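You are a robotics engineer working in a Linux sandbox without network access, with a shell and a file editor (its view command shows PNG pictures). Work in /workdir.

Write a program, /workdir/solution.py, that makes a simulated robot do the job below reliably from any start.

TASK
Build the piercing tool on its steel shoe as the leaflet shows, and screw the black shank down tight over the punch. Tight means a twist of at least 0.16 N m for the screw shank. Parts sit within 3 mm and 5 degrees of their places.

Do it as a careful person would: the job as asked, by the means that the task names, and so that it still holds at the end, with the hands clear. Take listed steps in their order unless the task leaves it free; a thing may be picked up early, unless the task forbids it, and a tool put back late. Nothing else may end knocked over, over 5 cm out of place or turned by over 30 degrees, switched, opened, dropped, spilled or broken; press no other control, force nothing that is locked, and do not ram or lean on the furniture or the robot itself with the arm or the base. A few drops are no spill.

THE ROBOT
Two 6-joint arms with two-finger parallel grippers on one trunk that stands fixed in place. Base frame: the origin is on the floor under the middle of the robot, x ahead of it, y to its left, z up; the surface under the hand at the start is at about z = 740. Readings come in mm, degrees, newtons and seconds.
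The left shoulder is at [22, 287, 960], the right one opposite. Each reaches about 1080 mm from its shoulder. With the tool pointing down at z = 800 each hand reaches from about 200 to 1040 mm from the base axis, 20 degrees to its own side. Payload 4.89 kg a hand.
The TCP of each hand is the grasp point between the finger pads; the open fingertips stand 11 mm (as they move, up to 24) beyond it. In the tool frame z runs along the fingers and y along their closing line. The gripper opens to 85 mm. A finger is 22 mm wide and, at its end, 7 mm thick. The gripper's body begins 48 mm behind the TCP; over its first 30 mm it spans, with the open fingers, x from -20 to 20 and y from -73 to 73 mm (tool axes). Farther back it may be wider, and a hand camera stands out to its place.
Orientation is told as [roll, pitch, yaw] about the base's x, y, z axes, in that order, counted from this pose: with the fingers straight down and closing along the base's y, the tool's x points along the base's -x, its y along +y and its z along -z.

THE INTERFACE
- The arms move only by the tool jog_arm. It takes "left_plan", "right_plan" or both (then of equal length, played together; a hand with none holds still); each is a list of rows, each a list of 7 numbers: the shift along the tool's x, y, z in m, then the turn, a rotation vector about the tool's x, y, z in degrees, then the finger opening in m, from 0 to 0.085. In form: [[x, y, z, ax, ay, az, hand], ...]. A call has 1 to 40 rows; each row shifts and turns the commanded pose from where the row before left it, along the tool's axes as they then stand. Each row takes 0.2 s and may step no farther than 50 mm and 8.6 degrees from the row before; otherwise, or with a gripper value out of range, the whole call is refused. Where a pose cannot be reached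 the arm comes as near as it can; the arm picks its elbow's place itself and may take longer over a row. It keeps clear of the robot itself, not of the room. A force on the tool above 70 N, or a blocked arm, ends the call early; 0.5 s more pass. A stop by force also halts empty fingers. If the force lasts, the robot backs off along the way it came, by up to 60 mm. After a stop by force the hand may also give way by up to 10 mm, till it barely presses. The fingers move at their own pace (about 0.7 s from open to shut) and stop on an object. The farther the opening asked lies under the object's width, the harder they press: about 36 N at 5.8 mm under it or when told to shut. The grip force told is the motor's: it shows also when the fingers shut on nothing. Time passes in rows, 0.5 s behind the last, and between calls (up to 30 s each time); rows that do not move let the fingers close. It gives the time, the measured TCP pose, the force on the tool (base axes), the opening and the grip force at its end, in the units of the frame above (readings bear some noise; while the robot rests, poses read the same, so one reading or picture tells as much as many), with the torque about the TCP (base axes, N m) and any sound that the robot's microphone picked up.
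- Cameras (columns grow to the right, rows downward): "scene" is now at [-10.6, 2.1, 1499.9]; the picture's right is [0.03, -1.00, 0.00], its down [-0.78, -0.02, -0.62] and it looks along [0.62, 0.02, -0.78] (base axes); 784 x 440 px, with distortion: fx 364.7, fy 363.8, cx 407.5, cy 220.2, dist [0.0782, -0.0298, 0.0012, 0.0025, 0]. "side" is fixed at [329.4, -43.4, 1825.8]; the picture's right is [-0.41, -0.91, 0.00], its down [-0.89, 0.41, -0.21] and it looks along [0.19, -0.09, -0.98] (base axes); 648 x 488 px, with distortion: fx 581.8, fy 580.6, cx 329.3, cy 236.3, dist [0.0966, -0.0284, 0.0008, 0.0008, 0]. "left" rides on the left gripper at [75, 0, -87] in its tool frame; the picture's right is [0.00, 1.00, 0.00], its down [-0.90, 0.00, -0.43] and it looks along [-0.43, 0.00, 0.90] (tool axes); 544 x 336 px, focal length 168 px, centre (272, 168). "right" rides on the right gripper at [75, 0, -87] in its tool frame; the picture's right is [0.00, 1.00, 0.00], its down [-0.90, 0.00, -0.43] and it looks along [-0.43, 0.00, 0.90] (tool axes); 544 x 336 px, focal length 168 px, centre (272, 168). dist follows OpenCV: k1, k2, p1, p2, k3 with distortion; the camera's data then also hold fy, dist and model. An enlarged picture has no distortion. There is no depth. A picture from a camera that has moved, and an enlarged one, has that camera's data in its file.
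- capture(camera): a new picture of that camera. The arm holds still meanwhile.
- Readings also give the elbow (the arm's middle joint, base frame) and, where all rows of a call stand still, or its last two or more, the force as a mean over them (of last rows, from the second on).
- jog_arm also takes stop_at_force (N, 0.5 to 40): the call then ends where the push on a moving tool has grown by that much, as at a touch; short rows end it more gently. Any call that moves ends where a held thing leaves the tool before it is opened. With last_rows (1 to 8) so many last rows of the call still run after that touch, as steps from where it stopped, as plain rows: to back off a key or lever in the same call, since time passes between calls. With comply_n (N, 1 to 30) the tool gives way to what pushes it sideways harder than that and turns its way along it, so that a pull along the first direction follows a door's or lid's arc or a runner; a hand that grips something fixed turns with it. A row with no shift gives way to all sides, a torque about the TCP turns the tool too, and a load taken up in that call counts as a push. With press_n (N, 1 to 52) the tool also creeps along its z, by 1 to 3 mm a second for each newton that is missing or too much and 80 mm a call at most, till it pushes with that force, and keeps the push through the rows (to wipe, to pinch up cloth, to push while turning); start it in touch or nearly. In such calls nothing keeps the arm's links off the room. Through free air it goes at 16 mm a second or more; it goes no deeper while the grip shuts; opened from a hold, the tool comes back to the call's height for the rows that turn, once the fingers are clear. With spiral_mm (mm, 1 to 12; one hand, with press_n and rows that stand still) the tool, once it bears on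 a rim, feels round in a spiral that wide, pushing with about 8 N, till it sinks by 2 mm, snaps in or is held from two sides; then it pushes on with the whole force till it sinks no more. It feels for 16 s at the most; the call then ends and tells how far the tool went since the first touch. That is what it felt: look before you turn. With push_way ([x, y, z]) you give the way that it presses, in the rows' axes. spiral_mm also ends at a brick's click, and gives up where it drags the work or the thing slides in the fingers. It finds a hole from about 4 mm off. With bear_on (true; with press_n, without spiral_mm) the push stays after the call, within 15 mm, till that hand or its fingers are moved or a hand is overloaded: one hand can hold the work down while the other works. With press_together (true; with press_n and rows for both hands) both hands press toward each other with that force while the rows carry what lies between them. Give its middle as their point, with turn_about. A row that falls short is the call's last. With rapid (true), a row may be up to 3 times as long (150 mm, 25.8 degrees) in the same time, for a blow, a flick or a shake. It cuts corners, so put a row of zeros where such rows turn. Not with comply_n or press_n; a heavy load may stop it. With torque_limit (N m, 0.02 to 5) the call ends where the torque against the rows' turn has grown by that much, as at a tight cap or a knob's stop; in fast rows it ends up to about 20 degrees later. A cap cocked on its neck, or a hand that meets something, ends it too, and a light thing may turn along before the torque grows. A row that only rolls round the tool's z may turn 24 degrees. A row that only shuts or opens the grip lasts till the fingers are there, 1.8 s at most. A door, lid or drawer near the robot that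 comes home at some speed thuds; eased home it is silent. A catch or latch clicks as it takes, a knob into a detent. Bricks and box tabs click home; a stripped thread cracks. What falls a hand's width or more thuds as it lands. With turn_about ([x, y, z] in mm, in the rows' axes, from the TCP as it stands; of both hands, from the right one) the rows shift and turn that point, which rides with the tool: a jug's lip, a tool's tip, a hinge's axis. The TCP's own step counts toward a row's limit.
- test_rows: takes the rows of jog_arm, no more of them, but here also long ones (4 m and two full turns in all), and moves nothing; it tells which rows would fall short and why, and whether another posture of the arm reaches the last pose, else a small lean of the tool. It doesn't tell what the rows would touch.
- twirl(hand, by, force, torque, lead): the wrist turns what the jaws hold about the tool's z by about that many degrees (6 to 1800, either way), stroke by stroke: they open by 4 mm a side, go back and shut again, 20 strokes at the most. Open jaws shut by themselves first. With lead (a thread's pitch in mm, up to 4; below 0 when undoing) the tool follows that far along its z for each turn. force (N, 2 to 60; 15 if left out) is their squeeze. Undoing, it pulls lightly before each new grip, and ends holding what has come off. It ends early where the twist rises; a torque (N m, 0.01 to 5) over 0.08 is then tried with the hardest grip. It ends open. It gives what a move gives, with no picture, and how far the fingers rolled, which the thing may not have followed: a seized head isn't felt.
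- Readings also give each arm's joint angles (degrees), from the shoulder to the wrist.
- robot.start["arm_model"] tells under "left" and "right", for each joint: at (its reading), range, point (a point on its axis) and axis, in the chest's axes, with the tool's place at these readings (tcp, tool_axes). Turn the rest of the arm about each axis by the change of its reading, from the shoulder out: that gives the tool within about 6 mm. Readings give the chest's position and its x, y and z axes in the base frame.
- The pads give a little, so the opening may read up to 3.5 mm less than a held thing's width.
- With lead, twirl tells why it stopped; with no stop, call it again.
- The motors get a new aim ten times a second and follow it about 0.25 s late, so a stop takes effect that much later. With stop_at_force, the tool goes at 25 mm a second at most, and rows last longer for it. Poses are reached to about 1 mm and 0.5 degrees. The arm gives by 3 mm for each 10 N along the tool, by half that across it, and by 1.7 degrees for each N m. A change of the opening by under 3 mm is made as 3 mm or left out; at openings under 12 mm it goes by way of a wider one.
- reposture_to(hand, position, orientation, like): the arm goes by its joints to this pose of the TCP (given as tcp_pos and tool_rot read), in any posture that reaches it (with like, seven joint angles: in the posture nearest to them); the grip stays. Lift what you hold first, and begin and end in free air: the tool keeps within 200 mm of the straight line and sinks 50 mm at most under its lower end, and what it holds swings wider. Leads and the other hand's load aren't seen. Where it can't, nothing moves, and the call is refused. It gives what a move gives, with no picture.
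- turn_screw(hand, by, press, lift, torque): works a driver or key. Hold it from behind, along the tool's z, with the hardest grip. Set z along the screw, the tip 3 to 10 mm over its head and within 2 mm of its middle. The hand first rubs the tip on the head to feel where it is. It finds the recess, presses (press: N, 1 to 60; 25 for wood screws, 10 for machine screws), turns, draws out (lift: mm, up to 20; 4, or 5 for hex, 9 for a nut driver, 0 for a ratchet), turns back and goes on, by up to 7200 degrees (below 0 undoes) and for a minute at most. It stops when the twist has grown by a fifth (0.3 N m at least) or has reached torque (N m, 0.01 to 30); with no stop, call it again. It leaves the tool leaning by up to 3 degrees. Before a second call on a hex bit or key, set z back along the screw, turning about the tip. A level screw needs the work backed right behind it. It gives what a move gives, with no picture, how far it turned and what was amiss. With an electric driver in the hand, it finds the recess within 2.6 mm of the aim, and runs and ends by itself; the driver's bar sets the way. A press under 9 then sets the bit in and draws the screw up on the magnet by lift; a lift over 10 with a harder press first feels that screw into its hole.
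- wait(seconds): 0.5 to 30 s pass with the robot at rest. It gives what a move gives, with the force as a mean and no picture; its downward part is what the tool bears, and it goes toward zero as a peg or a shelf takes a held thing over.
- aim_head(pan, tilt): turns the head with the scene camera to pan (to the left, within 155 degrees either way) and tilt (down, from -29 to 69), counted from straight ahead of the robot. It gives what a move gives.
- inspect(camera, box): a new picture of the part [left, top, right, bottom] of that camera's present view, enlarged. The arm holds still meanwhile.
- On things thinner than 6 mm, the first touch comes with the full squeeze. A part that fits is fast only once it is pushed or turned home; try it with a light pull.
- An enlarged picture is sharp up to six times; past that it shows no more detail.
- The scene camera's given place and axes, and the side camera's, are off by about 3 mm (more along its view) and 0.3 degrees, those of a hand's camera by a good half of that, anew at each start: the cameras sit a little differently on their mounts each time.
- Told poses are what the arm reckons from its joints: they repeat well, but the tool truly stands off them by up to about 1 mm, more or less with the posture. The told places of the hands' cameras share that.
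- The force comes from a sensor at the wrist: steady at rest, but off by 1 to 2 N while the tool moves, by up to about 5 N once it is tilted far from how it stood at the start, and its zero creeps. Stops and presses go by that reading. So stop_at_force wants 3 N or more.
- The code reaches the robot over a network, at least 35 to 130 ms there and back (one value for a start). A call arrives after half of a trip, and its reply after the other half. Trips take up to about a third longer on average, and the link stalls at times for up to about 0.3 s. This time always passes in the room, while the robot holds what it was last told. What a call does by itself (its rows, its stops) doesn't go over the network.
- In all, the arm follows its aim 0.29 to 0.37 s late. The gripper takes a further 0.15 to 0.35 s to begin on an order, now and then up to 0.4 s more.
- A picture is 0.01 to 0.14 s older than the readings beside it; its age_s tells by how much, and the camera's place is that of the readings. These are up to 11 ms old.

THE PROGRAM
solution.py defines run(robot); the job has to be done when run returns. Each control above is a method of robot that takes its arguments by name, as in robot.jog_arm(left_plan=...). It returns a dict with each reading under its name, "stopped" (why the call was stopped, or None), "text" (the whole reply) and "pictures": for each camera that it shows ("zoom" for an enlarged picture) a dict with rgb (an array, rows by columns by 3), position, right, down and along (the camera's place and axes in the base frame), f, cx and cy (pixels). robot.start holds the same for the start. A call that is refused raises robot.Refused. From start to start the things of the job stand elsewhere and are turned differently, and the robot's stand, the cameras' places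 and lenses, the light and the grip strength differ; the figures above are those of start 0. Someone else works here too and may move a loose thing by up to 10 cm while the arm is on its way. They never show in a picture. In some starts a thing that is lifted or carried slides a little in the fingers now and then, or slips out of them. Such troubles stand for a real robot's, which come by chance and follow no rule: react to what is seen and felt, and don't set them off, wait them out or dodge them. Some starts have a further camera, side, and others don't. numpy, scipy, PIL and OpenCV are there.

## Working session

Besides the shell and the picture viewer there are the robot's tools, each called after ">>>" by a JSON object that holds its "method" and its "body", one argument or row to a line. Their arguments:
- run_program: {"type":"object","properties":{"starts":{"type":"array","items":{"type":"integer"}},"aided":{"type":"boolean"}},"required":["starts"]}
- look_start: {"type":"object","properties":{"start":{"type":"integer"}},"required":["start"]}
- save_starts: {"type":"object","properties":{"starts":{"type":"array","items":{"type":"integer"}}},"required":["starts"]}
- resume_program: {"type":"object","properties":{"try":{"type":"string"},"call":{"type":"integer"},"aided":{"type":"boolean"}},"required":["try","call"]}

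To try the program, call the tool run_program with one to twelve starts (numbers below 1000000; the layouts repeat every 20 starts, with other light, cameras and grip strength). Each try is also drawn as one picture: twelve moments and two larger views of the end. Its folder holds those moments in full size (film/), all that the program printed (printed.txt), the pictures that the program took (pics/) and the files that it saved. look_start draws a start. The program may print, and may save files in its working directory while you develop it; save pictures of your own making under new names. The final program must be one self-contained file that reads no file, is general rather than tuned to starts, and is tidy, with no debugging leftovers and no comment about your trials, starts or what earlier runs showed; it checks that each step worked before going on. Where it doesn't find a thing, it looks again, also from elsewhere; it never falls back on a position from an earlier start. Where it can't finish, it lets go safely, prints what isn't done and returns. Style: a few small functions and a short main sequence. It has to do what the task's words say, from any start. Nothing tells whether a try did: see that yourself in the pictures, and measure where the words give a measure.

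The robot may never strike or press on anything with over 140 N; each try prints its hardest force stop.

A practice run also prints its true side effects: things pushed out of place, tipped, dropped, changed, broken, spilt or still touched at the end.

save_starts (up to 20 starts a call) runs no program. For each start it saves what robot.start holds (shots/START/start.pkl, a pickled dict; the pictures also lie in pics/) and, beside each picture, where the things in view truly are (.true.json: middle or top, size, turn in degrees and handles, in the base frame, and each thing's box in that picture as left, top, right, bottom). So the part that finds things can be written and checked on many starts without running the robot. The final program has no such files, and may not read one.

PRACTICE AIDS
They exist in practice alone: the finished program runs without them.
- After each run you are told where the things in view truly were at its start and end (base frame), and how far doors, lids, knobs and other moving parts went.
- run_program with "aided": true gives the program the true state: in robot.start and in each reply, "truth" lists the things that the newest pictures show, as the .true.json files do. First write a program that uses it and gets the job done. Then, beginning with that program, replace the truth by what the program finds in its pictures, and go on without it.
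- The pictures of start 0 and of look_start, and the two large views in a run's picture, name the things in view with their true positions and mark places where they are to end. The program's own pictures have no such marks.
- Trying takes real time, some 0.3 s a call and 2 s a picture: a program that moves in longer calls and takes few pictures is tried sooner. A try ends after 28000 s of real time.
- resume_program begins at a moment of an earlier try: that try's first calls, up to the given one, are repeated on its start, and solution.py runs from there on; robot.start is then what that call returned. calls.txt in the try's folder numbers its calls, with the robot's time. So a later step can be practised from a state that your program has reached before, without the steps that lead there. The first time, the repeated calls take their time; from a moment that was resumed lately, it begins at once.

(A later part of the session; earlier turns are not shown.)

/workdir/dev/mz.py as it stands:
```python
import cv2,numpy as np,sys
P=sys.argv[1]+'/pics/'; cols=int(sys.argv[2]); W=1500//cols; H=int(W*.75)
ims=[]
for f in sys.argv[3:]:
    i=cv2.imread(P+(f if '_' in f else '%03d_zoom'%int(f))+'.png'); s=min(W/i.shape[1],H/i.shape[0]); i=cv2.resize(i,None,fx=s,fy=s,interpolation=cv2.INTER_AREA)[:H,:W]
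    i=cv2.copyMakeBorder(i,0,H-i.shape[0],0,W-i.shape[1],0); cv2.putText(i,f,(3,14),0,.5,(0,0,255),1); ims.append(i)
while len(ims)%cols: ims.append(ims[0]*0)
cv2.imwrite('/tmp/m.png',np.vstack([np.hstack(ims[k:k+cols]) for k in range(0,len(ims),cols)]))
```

>>> {"method": "run_program", "body": {
  "starts": [240,343,445,546,648,750,852,954,1055,1157]
}}

```text
start 240: the program ran to its end; ended at 612 s after 339 calls; force stops 0; side effects: none; picture: runs/031_start240/film.png
truly, at the start (base frame, mm): die button middle [465.0, -86.0, 752.0], turned -80.0 degrees; stop pin middle [741.0, 13.0, 775.0], turned -83.0 degrees; stripper plate middle [507.0, 335.0, 746.0], turned -97.0 degrees; guide pillar middle [726.0, 138.0, 802.0], turned -83.0 degrees; die spring middle [602.0, 197.0, 756.0], turned -112.0 degrees; guide bush middle [400.0, -35.0, 751.0], turned 1.0 degrees; guide pillar middle [731.0, 96.0, 802.0], turned -83.0 degrees; die spring middle [518.0, 84.0, 756.0], turned 59.0 degrees; guide bush middle [658.0, -228.0, 751.0], turned 11.0 degrees; punch plate middle [513.0, -390.0, 751.0], turned -51.0 degrees; piercing punch middle [736.0, 54.0, 783.0], turned -83.0 degrees; screw shank middle [711.0, -82.0, 757.0], turned -90.0 degrees; pillar block middle [733.0, 75.0, 755.0], turned -83.0 degrees; die shoe middle [585.0, -75.0, 753.0], turned -90.0 degrees; barrel nut middle [625.0, -535.0, 768.0], turned -90.0 degrees; stripper spring middle [535.0, -545.0, 752.0], turned -90.0 degrees
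truly, at the end (base frame, mm): die button middle [585.0, -75.0, 767.0], turned -80.0 degrees; stop pin middle [616.0, -101.0, 766.0], turned -16.0 degrees; stripper plate middle [585.0, -75.0, 785.0], turned -89.0 degrees; guide pillar middle [585.0, -20.0, 801.0], turned -92.0 degrees; die spring middle [585.0, -20.0, 807.0], turned -114.0 degrees; guide bush middle [584.0, -20.0, 835.0], turned -9.0 degrees; guide pillar middle [586.0, -130.0, 802.0], turned -40.0 degrees; die spring middle [586.0, -130.0, 807.0], turned 57.0 degrees; guide bush middle [586.0, -130.0, 835.0], turned 10.0 degrees; punch plate middle [585.0, -75.0, 834.0], turned -89.0 degrees; piercing punch middle [586.0, -75.0, 820.0], turned -86.0 degrees; screw shank middle [585.0, -75.0, 861.0], turned -132.0 degrees; scrap tray middle [530.0, -945.0, 754.0], turned -90.0 degrees; new punch middle [635.0, -921.0, 790.0], turned -90.0 degrees; leaflet middle [714.0, 830.0, 873.0], turned -90.0 degrees; core pin middle [515.0, 639.0, 779.0], turned -90.0 degrees

start 343: the program ran to its end; ended at 577 s after 343 calls; force stops 0; side effects: none; picture: runs/031_start343/film.png
truly, at the start (base frame, mm): die button middle [616.0, 431.0, 752.0], turned -77.0 degrees; stop pin middle [683.0, 141.0, 775.0], turned -97.0 degrees; stripper plate middle [539.0, 257.0, 746.0], turned 111.0 degrees; guide pillar middle [698.0, 266.0, 802.0], turned -97.0 degrees; die spring middle [436.0, 143.0, 756.0], turned -166.0 degrees; guide bush middle [411.0, 16.0, 751.0], turned -101.0 degrees; guide pillar middle [693.0, 224.0, 802.0], turned -97.0 degrees; die spring middle [401.0, 276.0, 756.0], turned 113.0 degrees; guide bush middle [769.0, -216.0, 751.0], turned -75.0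 degrees; punch plate middle [623.0, -188.0, 751.0], turned -144.0 degrees; piercing punch middle [688.0, 183.0, 783.0], turned -97.0 degrees; screw shank middle [494.0, 132.0, 757.0], turned 159.0 degrees; die shoe middle [585.0, 75.0, 753.0], turned -90.0 degrees; core pin middle [515.0, 789.0, 779.0], turned -90.0 degrees; barrel nut middle [625.0, -385.0, 768.0], turned -90.0 degrees; stripper spring middle [535.0, -395.0, 752.0], turned -90.0 degrees
truly, at the end (base frame, mm): die button middle [585.0, 75.0, 767.0], turned -74.0 degrees; stop pin middle [616.0, 49.0, 766.0], turned -151.0 degrees; stripper plate middle [585.0, 75.0, 785.0], turned -89.0 degrees; guide pillar middle [585.0, 130.0, 802.0], turned -91.0 degrees; die spring middle [586.0, 20.0, 807.0], turned -162.0 degrees; guide bush middle [586.0, 20.0, 835.0], turned -94.0 degrees; guide pillar middle [586.0, 20.0, 802.0], turned -45.0 degrees; die spring middle [585.0, 130.0, 807.0], turned 117.0 degrees; guide bush middle [584.0, 130.0, 835.0], turned -79.0 degrees; punch plate middle [585.0, 75.0, 834.0], turned 91.0 degrees; piercing punch middle [585.0, 75.0, 820.0], turned -88.0 degrees; screw shank middle [585.0, 75.0, 861.0], turned 140.0 degrees; pin block middle [515.0, 810.0, 753.0], turned -90.0 degrees; scrap tray middle [530.0, -795.0, 754.0], turned -90.0 degrees; chipped punch middle [635.0, -819.0, 790.0], turned -90.0 degrees; flanged casing middle [415.0, 980.0, 757.0], turned -90.0 degrees

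start 445: the program ran to its end; ended at 628 s after 370 calls; force stops 0; side effects: none; picture: runs/031_start445/film.png
truly, at the start (base frame, mm): die button middle [660.0, 107.0, 752.0], turned 40.0 degrees; stop pin middle [890.0, 65.0, 775.0], turned -79.0 degrees; stripper plate middle [491.0, -89.0, 746.0], turned -146.0 degrees; guide pillar middle [867.0, 189.0, 802.0], turned -79.0 degrees; die spring middle [609.0, -7.0, 756.0], turned -33.0 degrees; guide bush middle [858.0, -111.0, 751.0], turned -79.0 degrees; guide pillar middle [875.0, 148.0, 802.0], turned -79.0 degrees; die spring middle [724.0, 139.0, 756.0], turned -18.0 degrees; guide bush middle [745.0, -265.0, 751.0], turned 44.0 degrees; punch plate middle [584.0, -257.0, 751.0], turned 61.0 degrees; piercing punch middle [882.0, 107.0, 783.0], turned -79.0 degrees; screw shank middle [626.0, -143.0, 757.0], turned -27.0 degrees; core pin middle [665.0, 589.0, 779.0], turned -90.0 degrees; pin block middle [665.0, 610.0, 753.0], turned -90.0 degrees; die shoe middle [735.0, -125.0, 753.0], turned -90.0 degrees; pillar block middle [878.0, 127.0, 755.0], turned -79.0 degrees
truly, at the end (base frame, mm): die button middle [735.0, -125.0, 767.0], turned 43.0 degrees; stop pin middle [766.0, -151.0, 766.0], turned -75.0 degrees; stripper plate middle [735.0, -125.0, 785.0], turned -89.0 degrees; guide pillar middle [735.0, -70.0, 802.0], turned -76.0 degrees; die spring middle [736.0, -180.0, 807.0], turned -29.0 degrees; guide bush middle [734.0, -70.0, 835.0], turned -119.0 degrees; guide pillar middle [736.0, -180.0, 802.0], turned -92.0 degrees; die spring middle [735.0, -69.0, 807.0], turned -62.0 degrees; guide bush middle [736.0, -180.0, 835.0], turned 88.0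 degrees; punch plate middle [735.0, -125.0, 834.0], turned 91.0 degrees; piercing punch middle [736.0, -125.0, 820.0], turned -104.0 degrees; screw shank middle [735.0, -125.0, 861.0], turned -29.0 degrees; flanged casing middle [565.0, 780.0, 757.0], turned -90.0 degrees; clamp ring middle [565.0, 655.0, 748.0], turned -70.0 degrees; scrap tray middle [680.0, -995.0, 754.0], turned -90.0 degrees; core pin middle [665.0, 589.0, 779.0], turned -90.0 degrees

start 546: the program ran to its end; ended at 750 s after 427 calls; force stops 0; side effects: none; picture: runs/031_start546/film.png
truly, at the start (base frame, mm): die button middle [773.0, 193.0, 752.0], turned -128.0 degrees; stop pin middle [713.0, 266.0, 775.0], turned -108.0 degrees; stripper plate middle [448.0, 243.0, 746.0], turned 77.0 degrees; guide pillar middle [753.0, 386.0, 802.0], turned -108.0 degrees; die spring middle [780.0, 67.0, 756.0], turned 108.0 degrees; guide bush middle [509.0, -57.0, 751.0], turned 5.0 degrees; guide pillar middle [740.0, 346.0, 802.0], turned -108.0 degrees; die spring middle [596.0, 211.0, 756.0], turned -134.0 degrees; guide bush middle [776.0, -43.0, 751.0], turned 125.0 degrees; punch plate middle [642.0, -227.0, 751.0], turned -50.0 degrees; piercing punch middle [727.0, 306.0, 783.0], turned -108.0 degrees; screw shank middle [684.0, -97.0, 757.0], turned -154.0 degrees; pillar block middle [733.0, 326.0, 755.0], turned -108.0 degrees; die shoe middle [685.0, 75.0, 753.0], turned -90.0 degrees; stripper spring middle [635.0, -395.0, 752.0], turned -90.0 degrees; barrel nut middle [725.0, -385.0, 768.0], turned -90.0 degrees
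truly, at the end (base frame, mm): die button middle [685.0, 75.0, 767.0], turned -126.0 degrees; stop pin middle [716.0, 49.0, 766.0], turned -165.0 degrees; stripper plate middle [685.0, 75.0, 785.0], turned 91.0 degrees; guide pillar middle [685.0, 130.0, 802.0], turned -106.0 degrees; die spring middle [685.0, 20.0, 807.0], turned -28.0 degrees; guide bush middle [684.0, 130.0, 835.0], turned 6.0 degrees; guide pillar middle [685.0, 20.0, 801.0], turned -135.0 degrees; die spring middle [685.0, 130.0, 807.0], turned -134.0 degrees; guide bush middle [685.0, 20.0, 835.0], turned 130.0 degrees; punch plate middle [685.0, 75.0, 834.0], turned 90.0 degrees; piercing punch middle [685.0, 75.0, 820.0], turned -104.0 degrees; screw shank middle [685.0, 75.0, 861.0], turned 140.0 degrees; core pin middle [615.0, 789.0, 779.0], turned -90.0 degrees; pin block middle [615.0, 810.0, 753.0], turned -90.0 degrees; scrap tray middle [630.0, -795.0, 754.0], turned -90.0 degrees; chipped punch middle [735.0, -819.0, 790.0], turned -90.0 degrees
the spring is not where it was seen
the arm is stopped on its way (stopped in row 7 (right hand): the held thing left the tool; the commanded pose is now the measured one)

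start 648: the program ran to its end; ended at 797 s after 431 calls; force stops 0; side effects: none; picture: runs/031_start648/film.png
truly, at the start (base frame, mm): die button middle [801.0, -208.0, 752.0], turned -73.0 degrees; stop pin middle [798.0, 91.0, 775.0], turned -95.0 degrees; stripper plate middle [547.0, 21.0, 746.0], turned -179.0 degrees; guide pillar middle [809.0, 217.0, 802.0], turned -95.0 degrees; die spring middle [611.0, 294.0, 756.0], turned 15.0 degrees; guide bush middle [838.0, -35.0, 751.0], turned -53.0 degrees; guide pillar middle [805.0, 175.0, 802.0], turned -95.0 degrees; die spring middle [650.0, 141.0, 756.0], turned 90.0 degrees; guide bush middle [833.0, -272.0, 751.0], turned 140.0 degrees; punch plate middle [623.0, -257.0, 751.0], turned -166.0 degrees; piercing punch middle [802.0, 133.0, 783.0], turned -95.0 degrees; screw shank middle [521.0, -115.0, 757.0], turned -144.0 degrees; barrel nut middle [725.0, -535.0, 768.0], turned -90.0 degrees; pillar block middle [804.0, 154.0, 755.0], turned -95.0 degrees; die shoe middle [685.0, -75.0, 753.0], turned -90.0 degrees; stripper spring middle [635.0, -545.0, 752.0], turned -90.0 degrees
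truly, at the end (base frame, mm): die button middle [685.0, -75.0, 767.0], turned -77.0 degrees; stop pin middle [716.0, -101.0, 766.0], turned -149.0 degrees; stripper plate middle [685.0, -74.0, 785.0], turned -89.0 degrees; guide pillar middle [685.0, -20.0, 802.0], turned -84.0 degrees; die spring middle [685.0, -20.0, 807.0], turned 24.0 degrees; guide bush middle [686.0, -129.0, 835.0], turned -80.0 degrees; guide pillar middle [686.0, -129.0, 802.0], turned -135.0 degrees; die spring middle [685.0, -129.0, 807.0], turned 93.0 degrees; guide bush middle [684.0, -19.0, 836.0], turned 141.0 degrees; punch plate middle [685.0, -74.0, 834.0], turned -89.0 degrees; piercing punch middle [685.0, -74.0, 820.0], turned -87.0 degrees; screw shank middle [685.0, -74.0, 861.0], turned -40.0 degrees; flanged casing middle [515.0, 830.0, 757.0], turned -90.0 degrees; clamp ring middle [515.0, 705.0, 748.0], turned -70.0 degrees; scrap tray middle [630.0, -945.0, 754.0], turned -90.0 degrees; core pin middle [615.0, 639.0, 779.0], turned -90.0 degrees
the arm is stopped on its way (stopped in row 7 (left hand): the held thing left the tool; the commanded pose is now the measured one)

start 750: the program ran to its end; ended at 655 s after 380 calls; force stops 0; side effects: none; picture: runs/031_start750/film.png
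truly, at the start (base frame, mm): die button middle [588.0, 355.0, 752.0], turned -51.0 degrees; stop pin middle [730.0, 207.0, 775.0], turned -88.0 degrees; stripper plate middle [525.0, 158.0, 746.0], turned -179.0 degrees; guide pillar middle [727.0, 333.0, 802.0], turned -88.0 degrees; die spring middle [548.0, 296.0, 756.0], turned 46.0 degrees; guide bush middle [488.0, -20.0, 751.0], turned 47.0 degrees; guide pillar middle [728.0, 291.0, 802.0], turned -88.0 degrees; die spring middle [621.0, 228.0, 756.0], turned 171.0 degrees; guide bush middle [423.0, 63.0, 751.0], turned -125.0 degrees; punch plate middle [601.0, -287.0, 751.0], turned -118.0 degrees; piercing punch middle [729.0, 249.0, 783.0], turned -88.0 degrees; screw shank middle [706.0, 120.0, 757.0], turned -95.0 degrees; die shoe middle [585.0, 25.0, 753.0], turned -90.0 degrees; pillar block middle [728.0, 270.0, 755.0], turned -88.0 degrees; core pin middle [515.0, 739.0, 779.0], turned -90.0 degrees; leaflet middle [895.0, 25.0, 873.0], turned -89.0 degrees
truly, at the end (base frame, mm): die button middle [585.0, 25.0, 767.0], turned -49.0 degrees; stop pin middle [616.0, -1.0, 766.0], turned -151.0 degrees; stripper plate middle [585.0, 25.0, 785.0], turned -89.0 degrees; guide pillar middle [585.0, 80.0, 801.0], turned -92.0 degrees; die spring middle [585.0, 80.0, 807.0], turned 47.0 degrees; guide bush middle [585.0, -30.0, 835.0], turned 54.0 degrees; guide pillar middle [585.0, -30.0, 802.0], turned -38.0 degrees; die spring middle [585.0, -30.0, 807.0], turned 172.0 degrees; guide bush middle [584.0, 80.0, 835.0], turned -124.0 degrees; punch plate middle [585.0, 25.0, 834.0], turned -90.0 degrees; piercing punch middle [585.0, 25.0, 820.0], turned -88.0 degrees; screw shank middle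 [585.0, 25.0, 861.0], turned 135.0 degrees; core pin middle [515.0, 739.0, 779.0], turned -90.0 degrees; scrap tray middle [530.0, -845.0, 754.0], turned -90.0 degrees; flanged casing middle [415.0, 930.0, 757.0], turned -90.0 degrees; pin block middle [515.0, 760.0, 753.0], turned -90.0 degrees
the plate is not where it was seen

start 852: the program ran to its end; ended at 656 s after 376 calls; force stops 0; side effects: none; picture: runs/031_start852/film.png
truly, at the start (base frame, mm): die button middle [663.0, 248.0, 752.0], turned 172.0 degrees; stop pin middle [754.0, 259.0, 775.0], turned -121.0 degrees; stripper plate middle [791.0, 129.0, 746.0], turned 76.0 degrees; guide pillar middle [819.0, 367.0, 802.0], turned -121.0 degrees; die spring middle [573.0, 185.0, 756.0], turned 140.0 degrees; guide bush middle [624.0, -75.0, 751.0], turned 134.0 degrees; guide pillar middle [798.0, 331.0, 802.0], turned -121.0 degrees; die spring middle [495.0, 110.0, 756.0], turned 20.0 degrees; guide bush middle [778.0, -4.0, 751.0], turned 110.0 degrees; punch plate middle [701.0, -220.0, 751.0], turned 4.0 degrees; piercing punch middle [776.0, 295.0, 783.0], turned -121.0 degrees; screw shank middle [813.0, -102.0, 757.0], turned -112.0 degrees; barrel nut middle [725.0, -385.0, 768.0], turned -90.0 degrees; die shoe middle [685.0, 75.0, 753.0], turned -90.0 degrees; stripper spring middle [635.0, -395.0, 752.0], turned -90.0 degrees; pillar block middle [787.0, 313.0, 755.0], turned -121.0 degrees
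truly, at the end (base frame, mm): die button middle [685.0, 75.0, 767.0], turned 168.0 degrees; stop pin middle [716.0, 49.0, 766.0], turned -150.0 degrees; stripper plate middle [685.0, 75.0, 785.0], turned 91.0 degrees; guide pillar middle [685.0, 130.0, 802.0], turned -120.0 degrees; die spring middle [685.0, 20.0, 807.0], turned 144.0 degrees; guide bush middle [685.0, 130.0, 835.0], turned 112.0 degrees; guide pillar middle [686.0, 20.0, 802.0], turned -128.0 degrees; die spring middle [685.0, 131.0, 807.0], turned 17.0 degrees; guide bush middle [686.0, 20.0, 835.0], turned 78.0 degrees; punch plate middle [685.0, 76.0, 834.0], turned -90.0 degrees; piercing punch middle [685.0, 76.0, 820.0], turned -121.0 degrees; screw shank middle [685.0, 76.0, 861.0], turned -134.0 degrees; core pin middle [615.0, 789.0, 779.0], turned -90.0 degrees; pin block middle [615.0, 810.0, 753.0], turned -90.0 degrees; scrap tray middle [630.0, -795.0, 754.0], turned -90.0 degrees; chipped punch middle [735.0, -819.0, 790.0], turned -90.0 degrees
the bush is not where it was seen

start 954: the program ran to its end; ended at 588 s after 337 calls; force stops 0; side effects: none; picture: runs/031_start954/film.png
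truly, at the start (base frame, mm): die button middle [626.0, 237.0, 752.0], turned -60.0 degrees; stop pin middle [653.0, 30.0, 775.0], turned -106.0 degrees; stripper plate middle [494.0, 147.0, 746.0], turned 128.0 degrees; guide pillar middle [687.0, 152.0, 802.0], turned -106.0 degrees; die spring middle [715.0, 311.0, 756.0], turned 168.0 degrees; guide bush middle [785.0, 24.0, 751.0], turned -50.0 degrees; guide pillar middle [676.0, 111.0, 802.0], turned -106.0 degrees; die spring middle [553.0, -75.0, 756.0], turned 2.0 degrees; guide bush middle [491.0, -426.0, 751.0], turned 149.0 degrees; punch plate middle [647.0, -344.0, 751.0], turned 57.0 degrees; piercing punch middle [664.0, 71.0, 783.0], turned -106.0 degrees; screw shank middle [770.0, -383.0, 757.0], turned 143.0 degrees; die shoe middle [635.0, -125.0, 753.0], turned -90.0 degrees; core pin middle [565.0, 589.0, 779.0], turned -90.0 degrees; pillar block middle [670.0, 91.0, 755.0], turned -106.0 degrees; pin block middle [565.0, 610.0, 753.0], turned -90.0 degrees
truly, at the end (base frame, mm): die button middle [635.0, -125.0, 767.0], turned -57.0 degrees; stop pin middle [666.0, -151.0, 766.0], turned -165.0 degrees; stripper plate middle [635.0, -125.0, 785.0], turned -90.0 degrees; guide pillar middle [635.0, -70.0, 802.0], turned -105.0 degrees; die spring middle [635.0, -70.0, 807.0], turned 166.0 degrees; guide bush middle [634.0, -180.0, 835.0], turned -49.0 degrees; guide pillar middle [635.0, -180.0, 802.0], turned -136.0 degrees; die spring middle [635.0, -180.0, 807.0], turned 4.0 degrees; guide bush middle [635.0, -70.0, 836.0], turned 151.0 degrees; punch plate middle [635.0, -125.0, 834.0], turned 89.0 degrees; piercing punch middle [635.0, -124.0, 820.0], turned -106.0 degrees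; screw shank middle [635.0, -125.0, 861.0], turned -43.0 degrees; scrap tray middle [580.0, -995.0, 754.0], turned -90.0 degrees; clamp ring middle [465.0, 655.0, 748.0], turned -70.0 degrees; new punch middle [685.0, -971.0, 790.0], turned -90.0 degrees; punch collar middle [585.0, -665.0, 747.0], turned -90.0 degrees

start 1055: the program ran to its end; ended at 586 s after 342 calls; force stops 0; side effects: none; picture: runs/031_start1055/film.png
truly, at the start (base frame, mm): die button middle [407.0, 258.0, 752.0], turned -42.0 degrees; stop pin middle [741.0, 157.0, 775.0], turned -87.0 degrees; stripper plate middle [571.0, 255.0, 746.0], turned 123.0 degrees; guide pillar middle [735.0, 283.0, 802.0], turned -87.0 degrees; die spring middle [660.0, 366.0, 756.0], turned -164.0 degrees; guide bush middle [497.0, -173.0, 751.0], turned -177.0 degrees; guide pillar middle [737.0, 241.0, 802.0], turned -87.0 degrees; die spring middle [482.0, 3.0, 756.0], turned 108.0 degrees; guide bush middle [609.0, -238.0, 751.0], turned -53.0 degrees; punch plate middle [679.0, -71.0, 751.0], turned -90.0 degrees; piercing punch middle [739.0, 199.0, 783.0], turned -87.0 degrees; screw shank middle [673.0, -289.0, 757.0], turned 71.0 degrees; die shoe middle [585.0, 25.0, 753.0], turned -90.0 degrees; core pin middle [515.0, 739.0, 779.0], turned -90.0 degrees; pin block middle [515.0, 760.0, 753.0], turned -90.0 degrees; barrel nut middle [625.0, -435.0, 768.0], turned -90.0 degrees
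truly, at the end (base frame, mm): die button middle [585.0, 25.0, 767.0], turned -42.0 degrees; stop pin middle [616.0, -1.0, 766.0], turned -151.0 degrees; stripper plate middle [585.0, 26.0, 785.0], turned -89.0 degrees; guide pillar middle [585.0, 80.0, 802.0], turned -90.0 degrees; die spring middle [585.0, 80.0, 807.0], turned -165.0 degrees; guide bush middle [585.0, -30.0, 835.0], turned -175.0 degrees; guide pillar middle [585.0, -30.0, 802.0], turned -45.0 degrees; die spring middle [585.0, -30.0, 807.0], turned 112.0 degrees; guide bush middle [585.0, 80.0, 836.0], turned -51.0 degrees; punch plate middle [585.0, 25.0, 834.0], turned -91.0 degrees; piercing punch middle [585.0, 25.0, 820.0], turned -91.0 degrees; screw shank middle [585.0, 25.0, 861.0], turned -47.0 degrees; core pin middle [515.0, 739.0, 779.0], turned -90.0 degrees; flanged casing middle [415.0, 930.0, 757.0], turned -90.0 degrees; pin block middle [515.0, 760.0, 753.0], turned -90.0 degrees; scrap tray middle [530.0, -845.0, 754.0], turned -90.0 degrees

start 1157: the program ran to its end; ended at 631 s after 353 calls; force stops 0; side effects: none; picture: runs/031_start1157/film.png
truly, at the start (base frame, mm): die button middle [551.0, 99.0, 752.0], turned -104.0 degrees; stop pin middle [738.0, 34.0, 775.0], turned -81.0 degrees; stripper plate middle [314.0, 52.0, 746.0], turned -81.0 degrees; guide pillar middle [719.0, 159.0, 802.0], turned -81.0 degrees; die spring middle [418.0, -95.0, 756.0], turned 27.0 degrees; guide bush middle [383.0, -12.0, 751.0], turned 54.0 degrees; guide pillar middle [725.0, 117.0, 802.0], turned -81.0 degrees; die spring middle [518.0, 30.0, 756.0], turned -132.0 degrees; guide bush middle [702.0, -178.0, 751.0], turned 19.0 degrees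; punch plate middle [613.0, -285.0, 751.0], turned 8.0 degrees; piercing punch middle [732.0, 76.0, 783.0], turned -81.0 degrees; screw shank middle [725.0, -64.0, 757.0], turned 174.0 degrees; pillar block middle [729.0, 96.0, 755.0], turned -81.0 degrees; die shoe middle [585.0, -125.0, 753.0], turned -90.0 degrees; leaflet middle [896.0, -129.0, 873.0], turned -89.0 degrees; barrel nut middle [625.0, -585.0, 768.0], turned -90.0 degrees
truly, at the end (base frame, mm): die button middle [585.0, -125.0, 767.0], turned -102.0 degrees; stop pin middle [616.0, -151.0, 766.0], turned -15.0 degrees; stripper plate middle [585.0, -125.0, 785.0], turned -89.0 degrees; guide pillar middle [585.0, -70.0, 801.0], turned -76.0 degrees; die spring middle [585.0, -180.0, 807.0], turned 26.0 degrees; guide bush middle [584.0, -70.0, 835.0], turned 51.0 degrees; guide pillar middle [585.0, -180.0, 802.0], turned -50.0 degrees; die spring middle [585.0, -70.0, 807.0], turned -131.0 degrees; guide bush middle [586.0, -180.0, 835.0], turned -13.0 degrees; punch plate middle [585.0, -125.0, 834.0], turned -90.0 degrees; piercing punch middle [585.0, -125.0, 820.0], turned -120.0 degrees; screw shank middle [585.0, -125.0, 861.0], turned -149.0 degrees; new punch middle [635.0, -971.0, 790.0], turned -90.0 degrees; leaflet middle [714.0, 780.0, 873.0], turned -90.0 degrees; scrap tray middle [530.0, -995.0, 754.0], turned -90.0 degrees; clamp ring middle [415.0, 655.0, 748.0], turned -70.0 degrees
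```

```bash
cd /workdir; cmp solution.py runs/031_start1157/solution.py && cmp solution.py runs/028_start120/solution.py && echo "same file"; for d in runs/028_* runs/030_* runs/031_*; do echo $(grep -c -E "slipped|left the tool" $d/printed.txt) $(grep -c "not where" $d/printed.txt) $(grep -v -c -E "slipped|left the tool|not where" $d/printed.txt); done | awk '{s+=$1; t+=($1>0); m+=$2; n+=($2>0); o+=$3} END{print NR" tries; slips "s" in "t"; not-where-seen "m" in "n"; other lines "o}'; grep -n -E "open\(|pickle|truth|imwrite|import os|TODO" solution.py; python3 dev/mz.py runs/031_start546 3 $(ls runs/031_start546/pics | grep -E "(left|right).png" | tail -3 | sed 's/.png//')
```

```text
same file
30 tries; slips 23 in 12; not-where-seen 8 in 8; other lines 0
```

View /tmp/m.png

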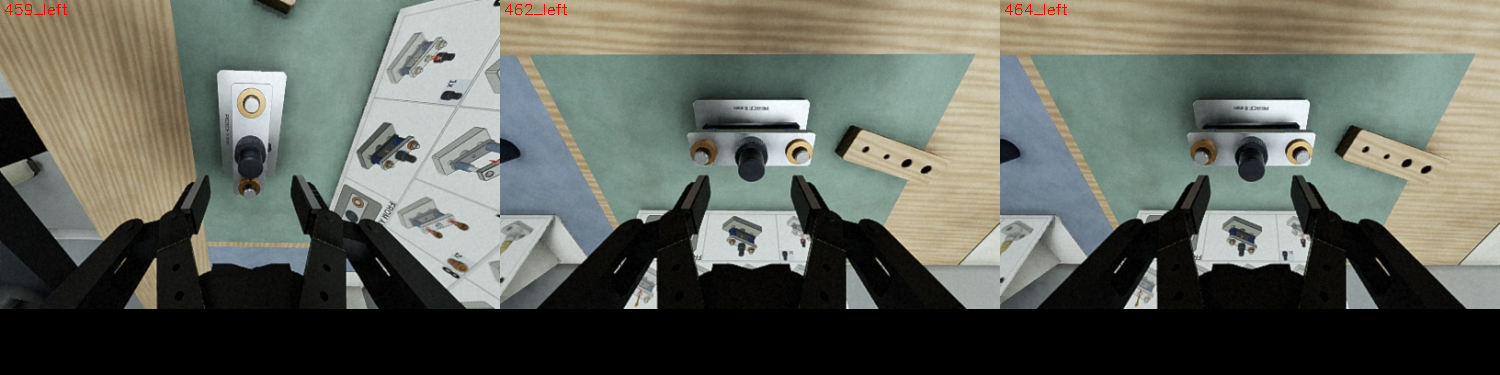

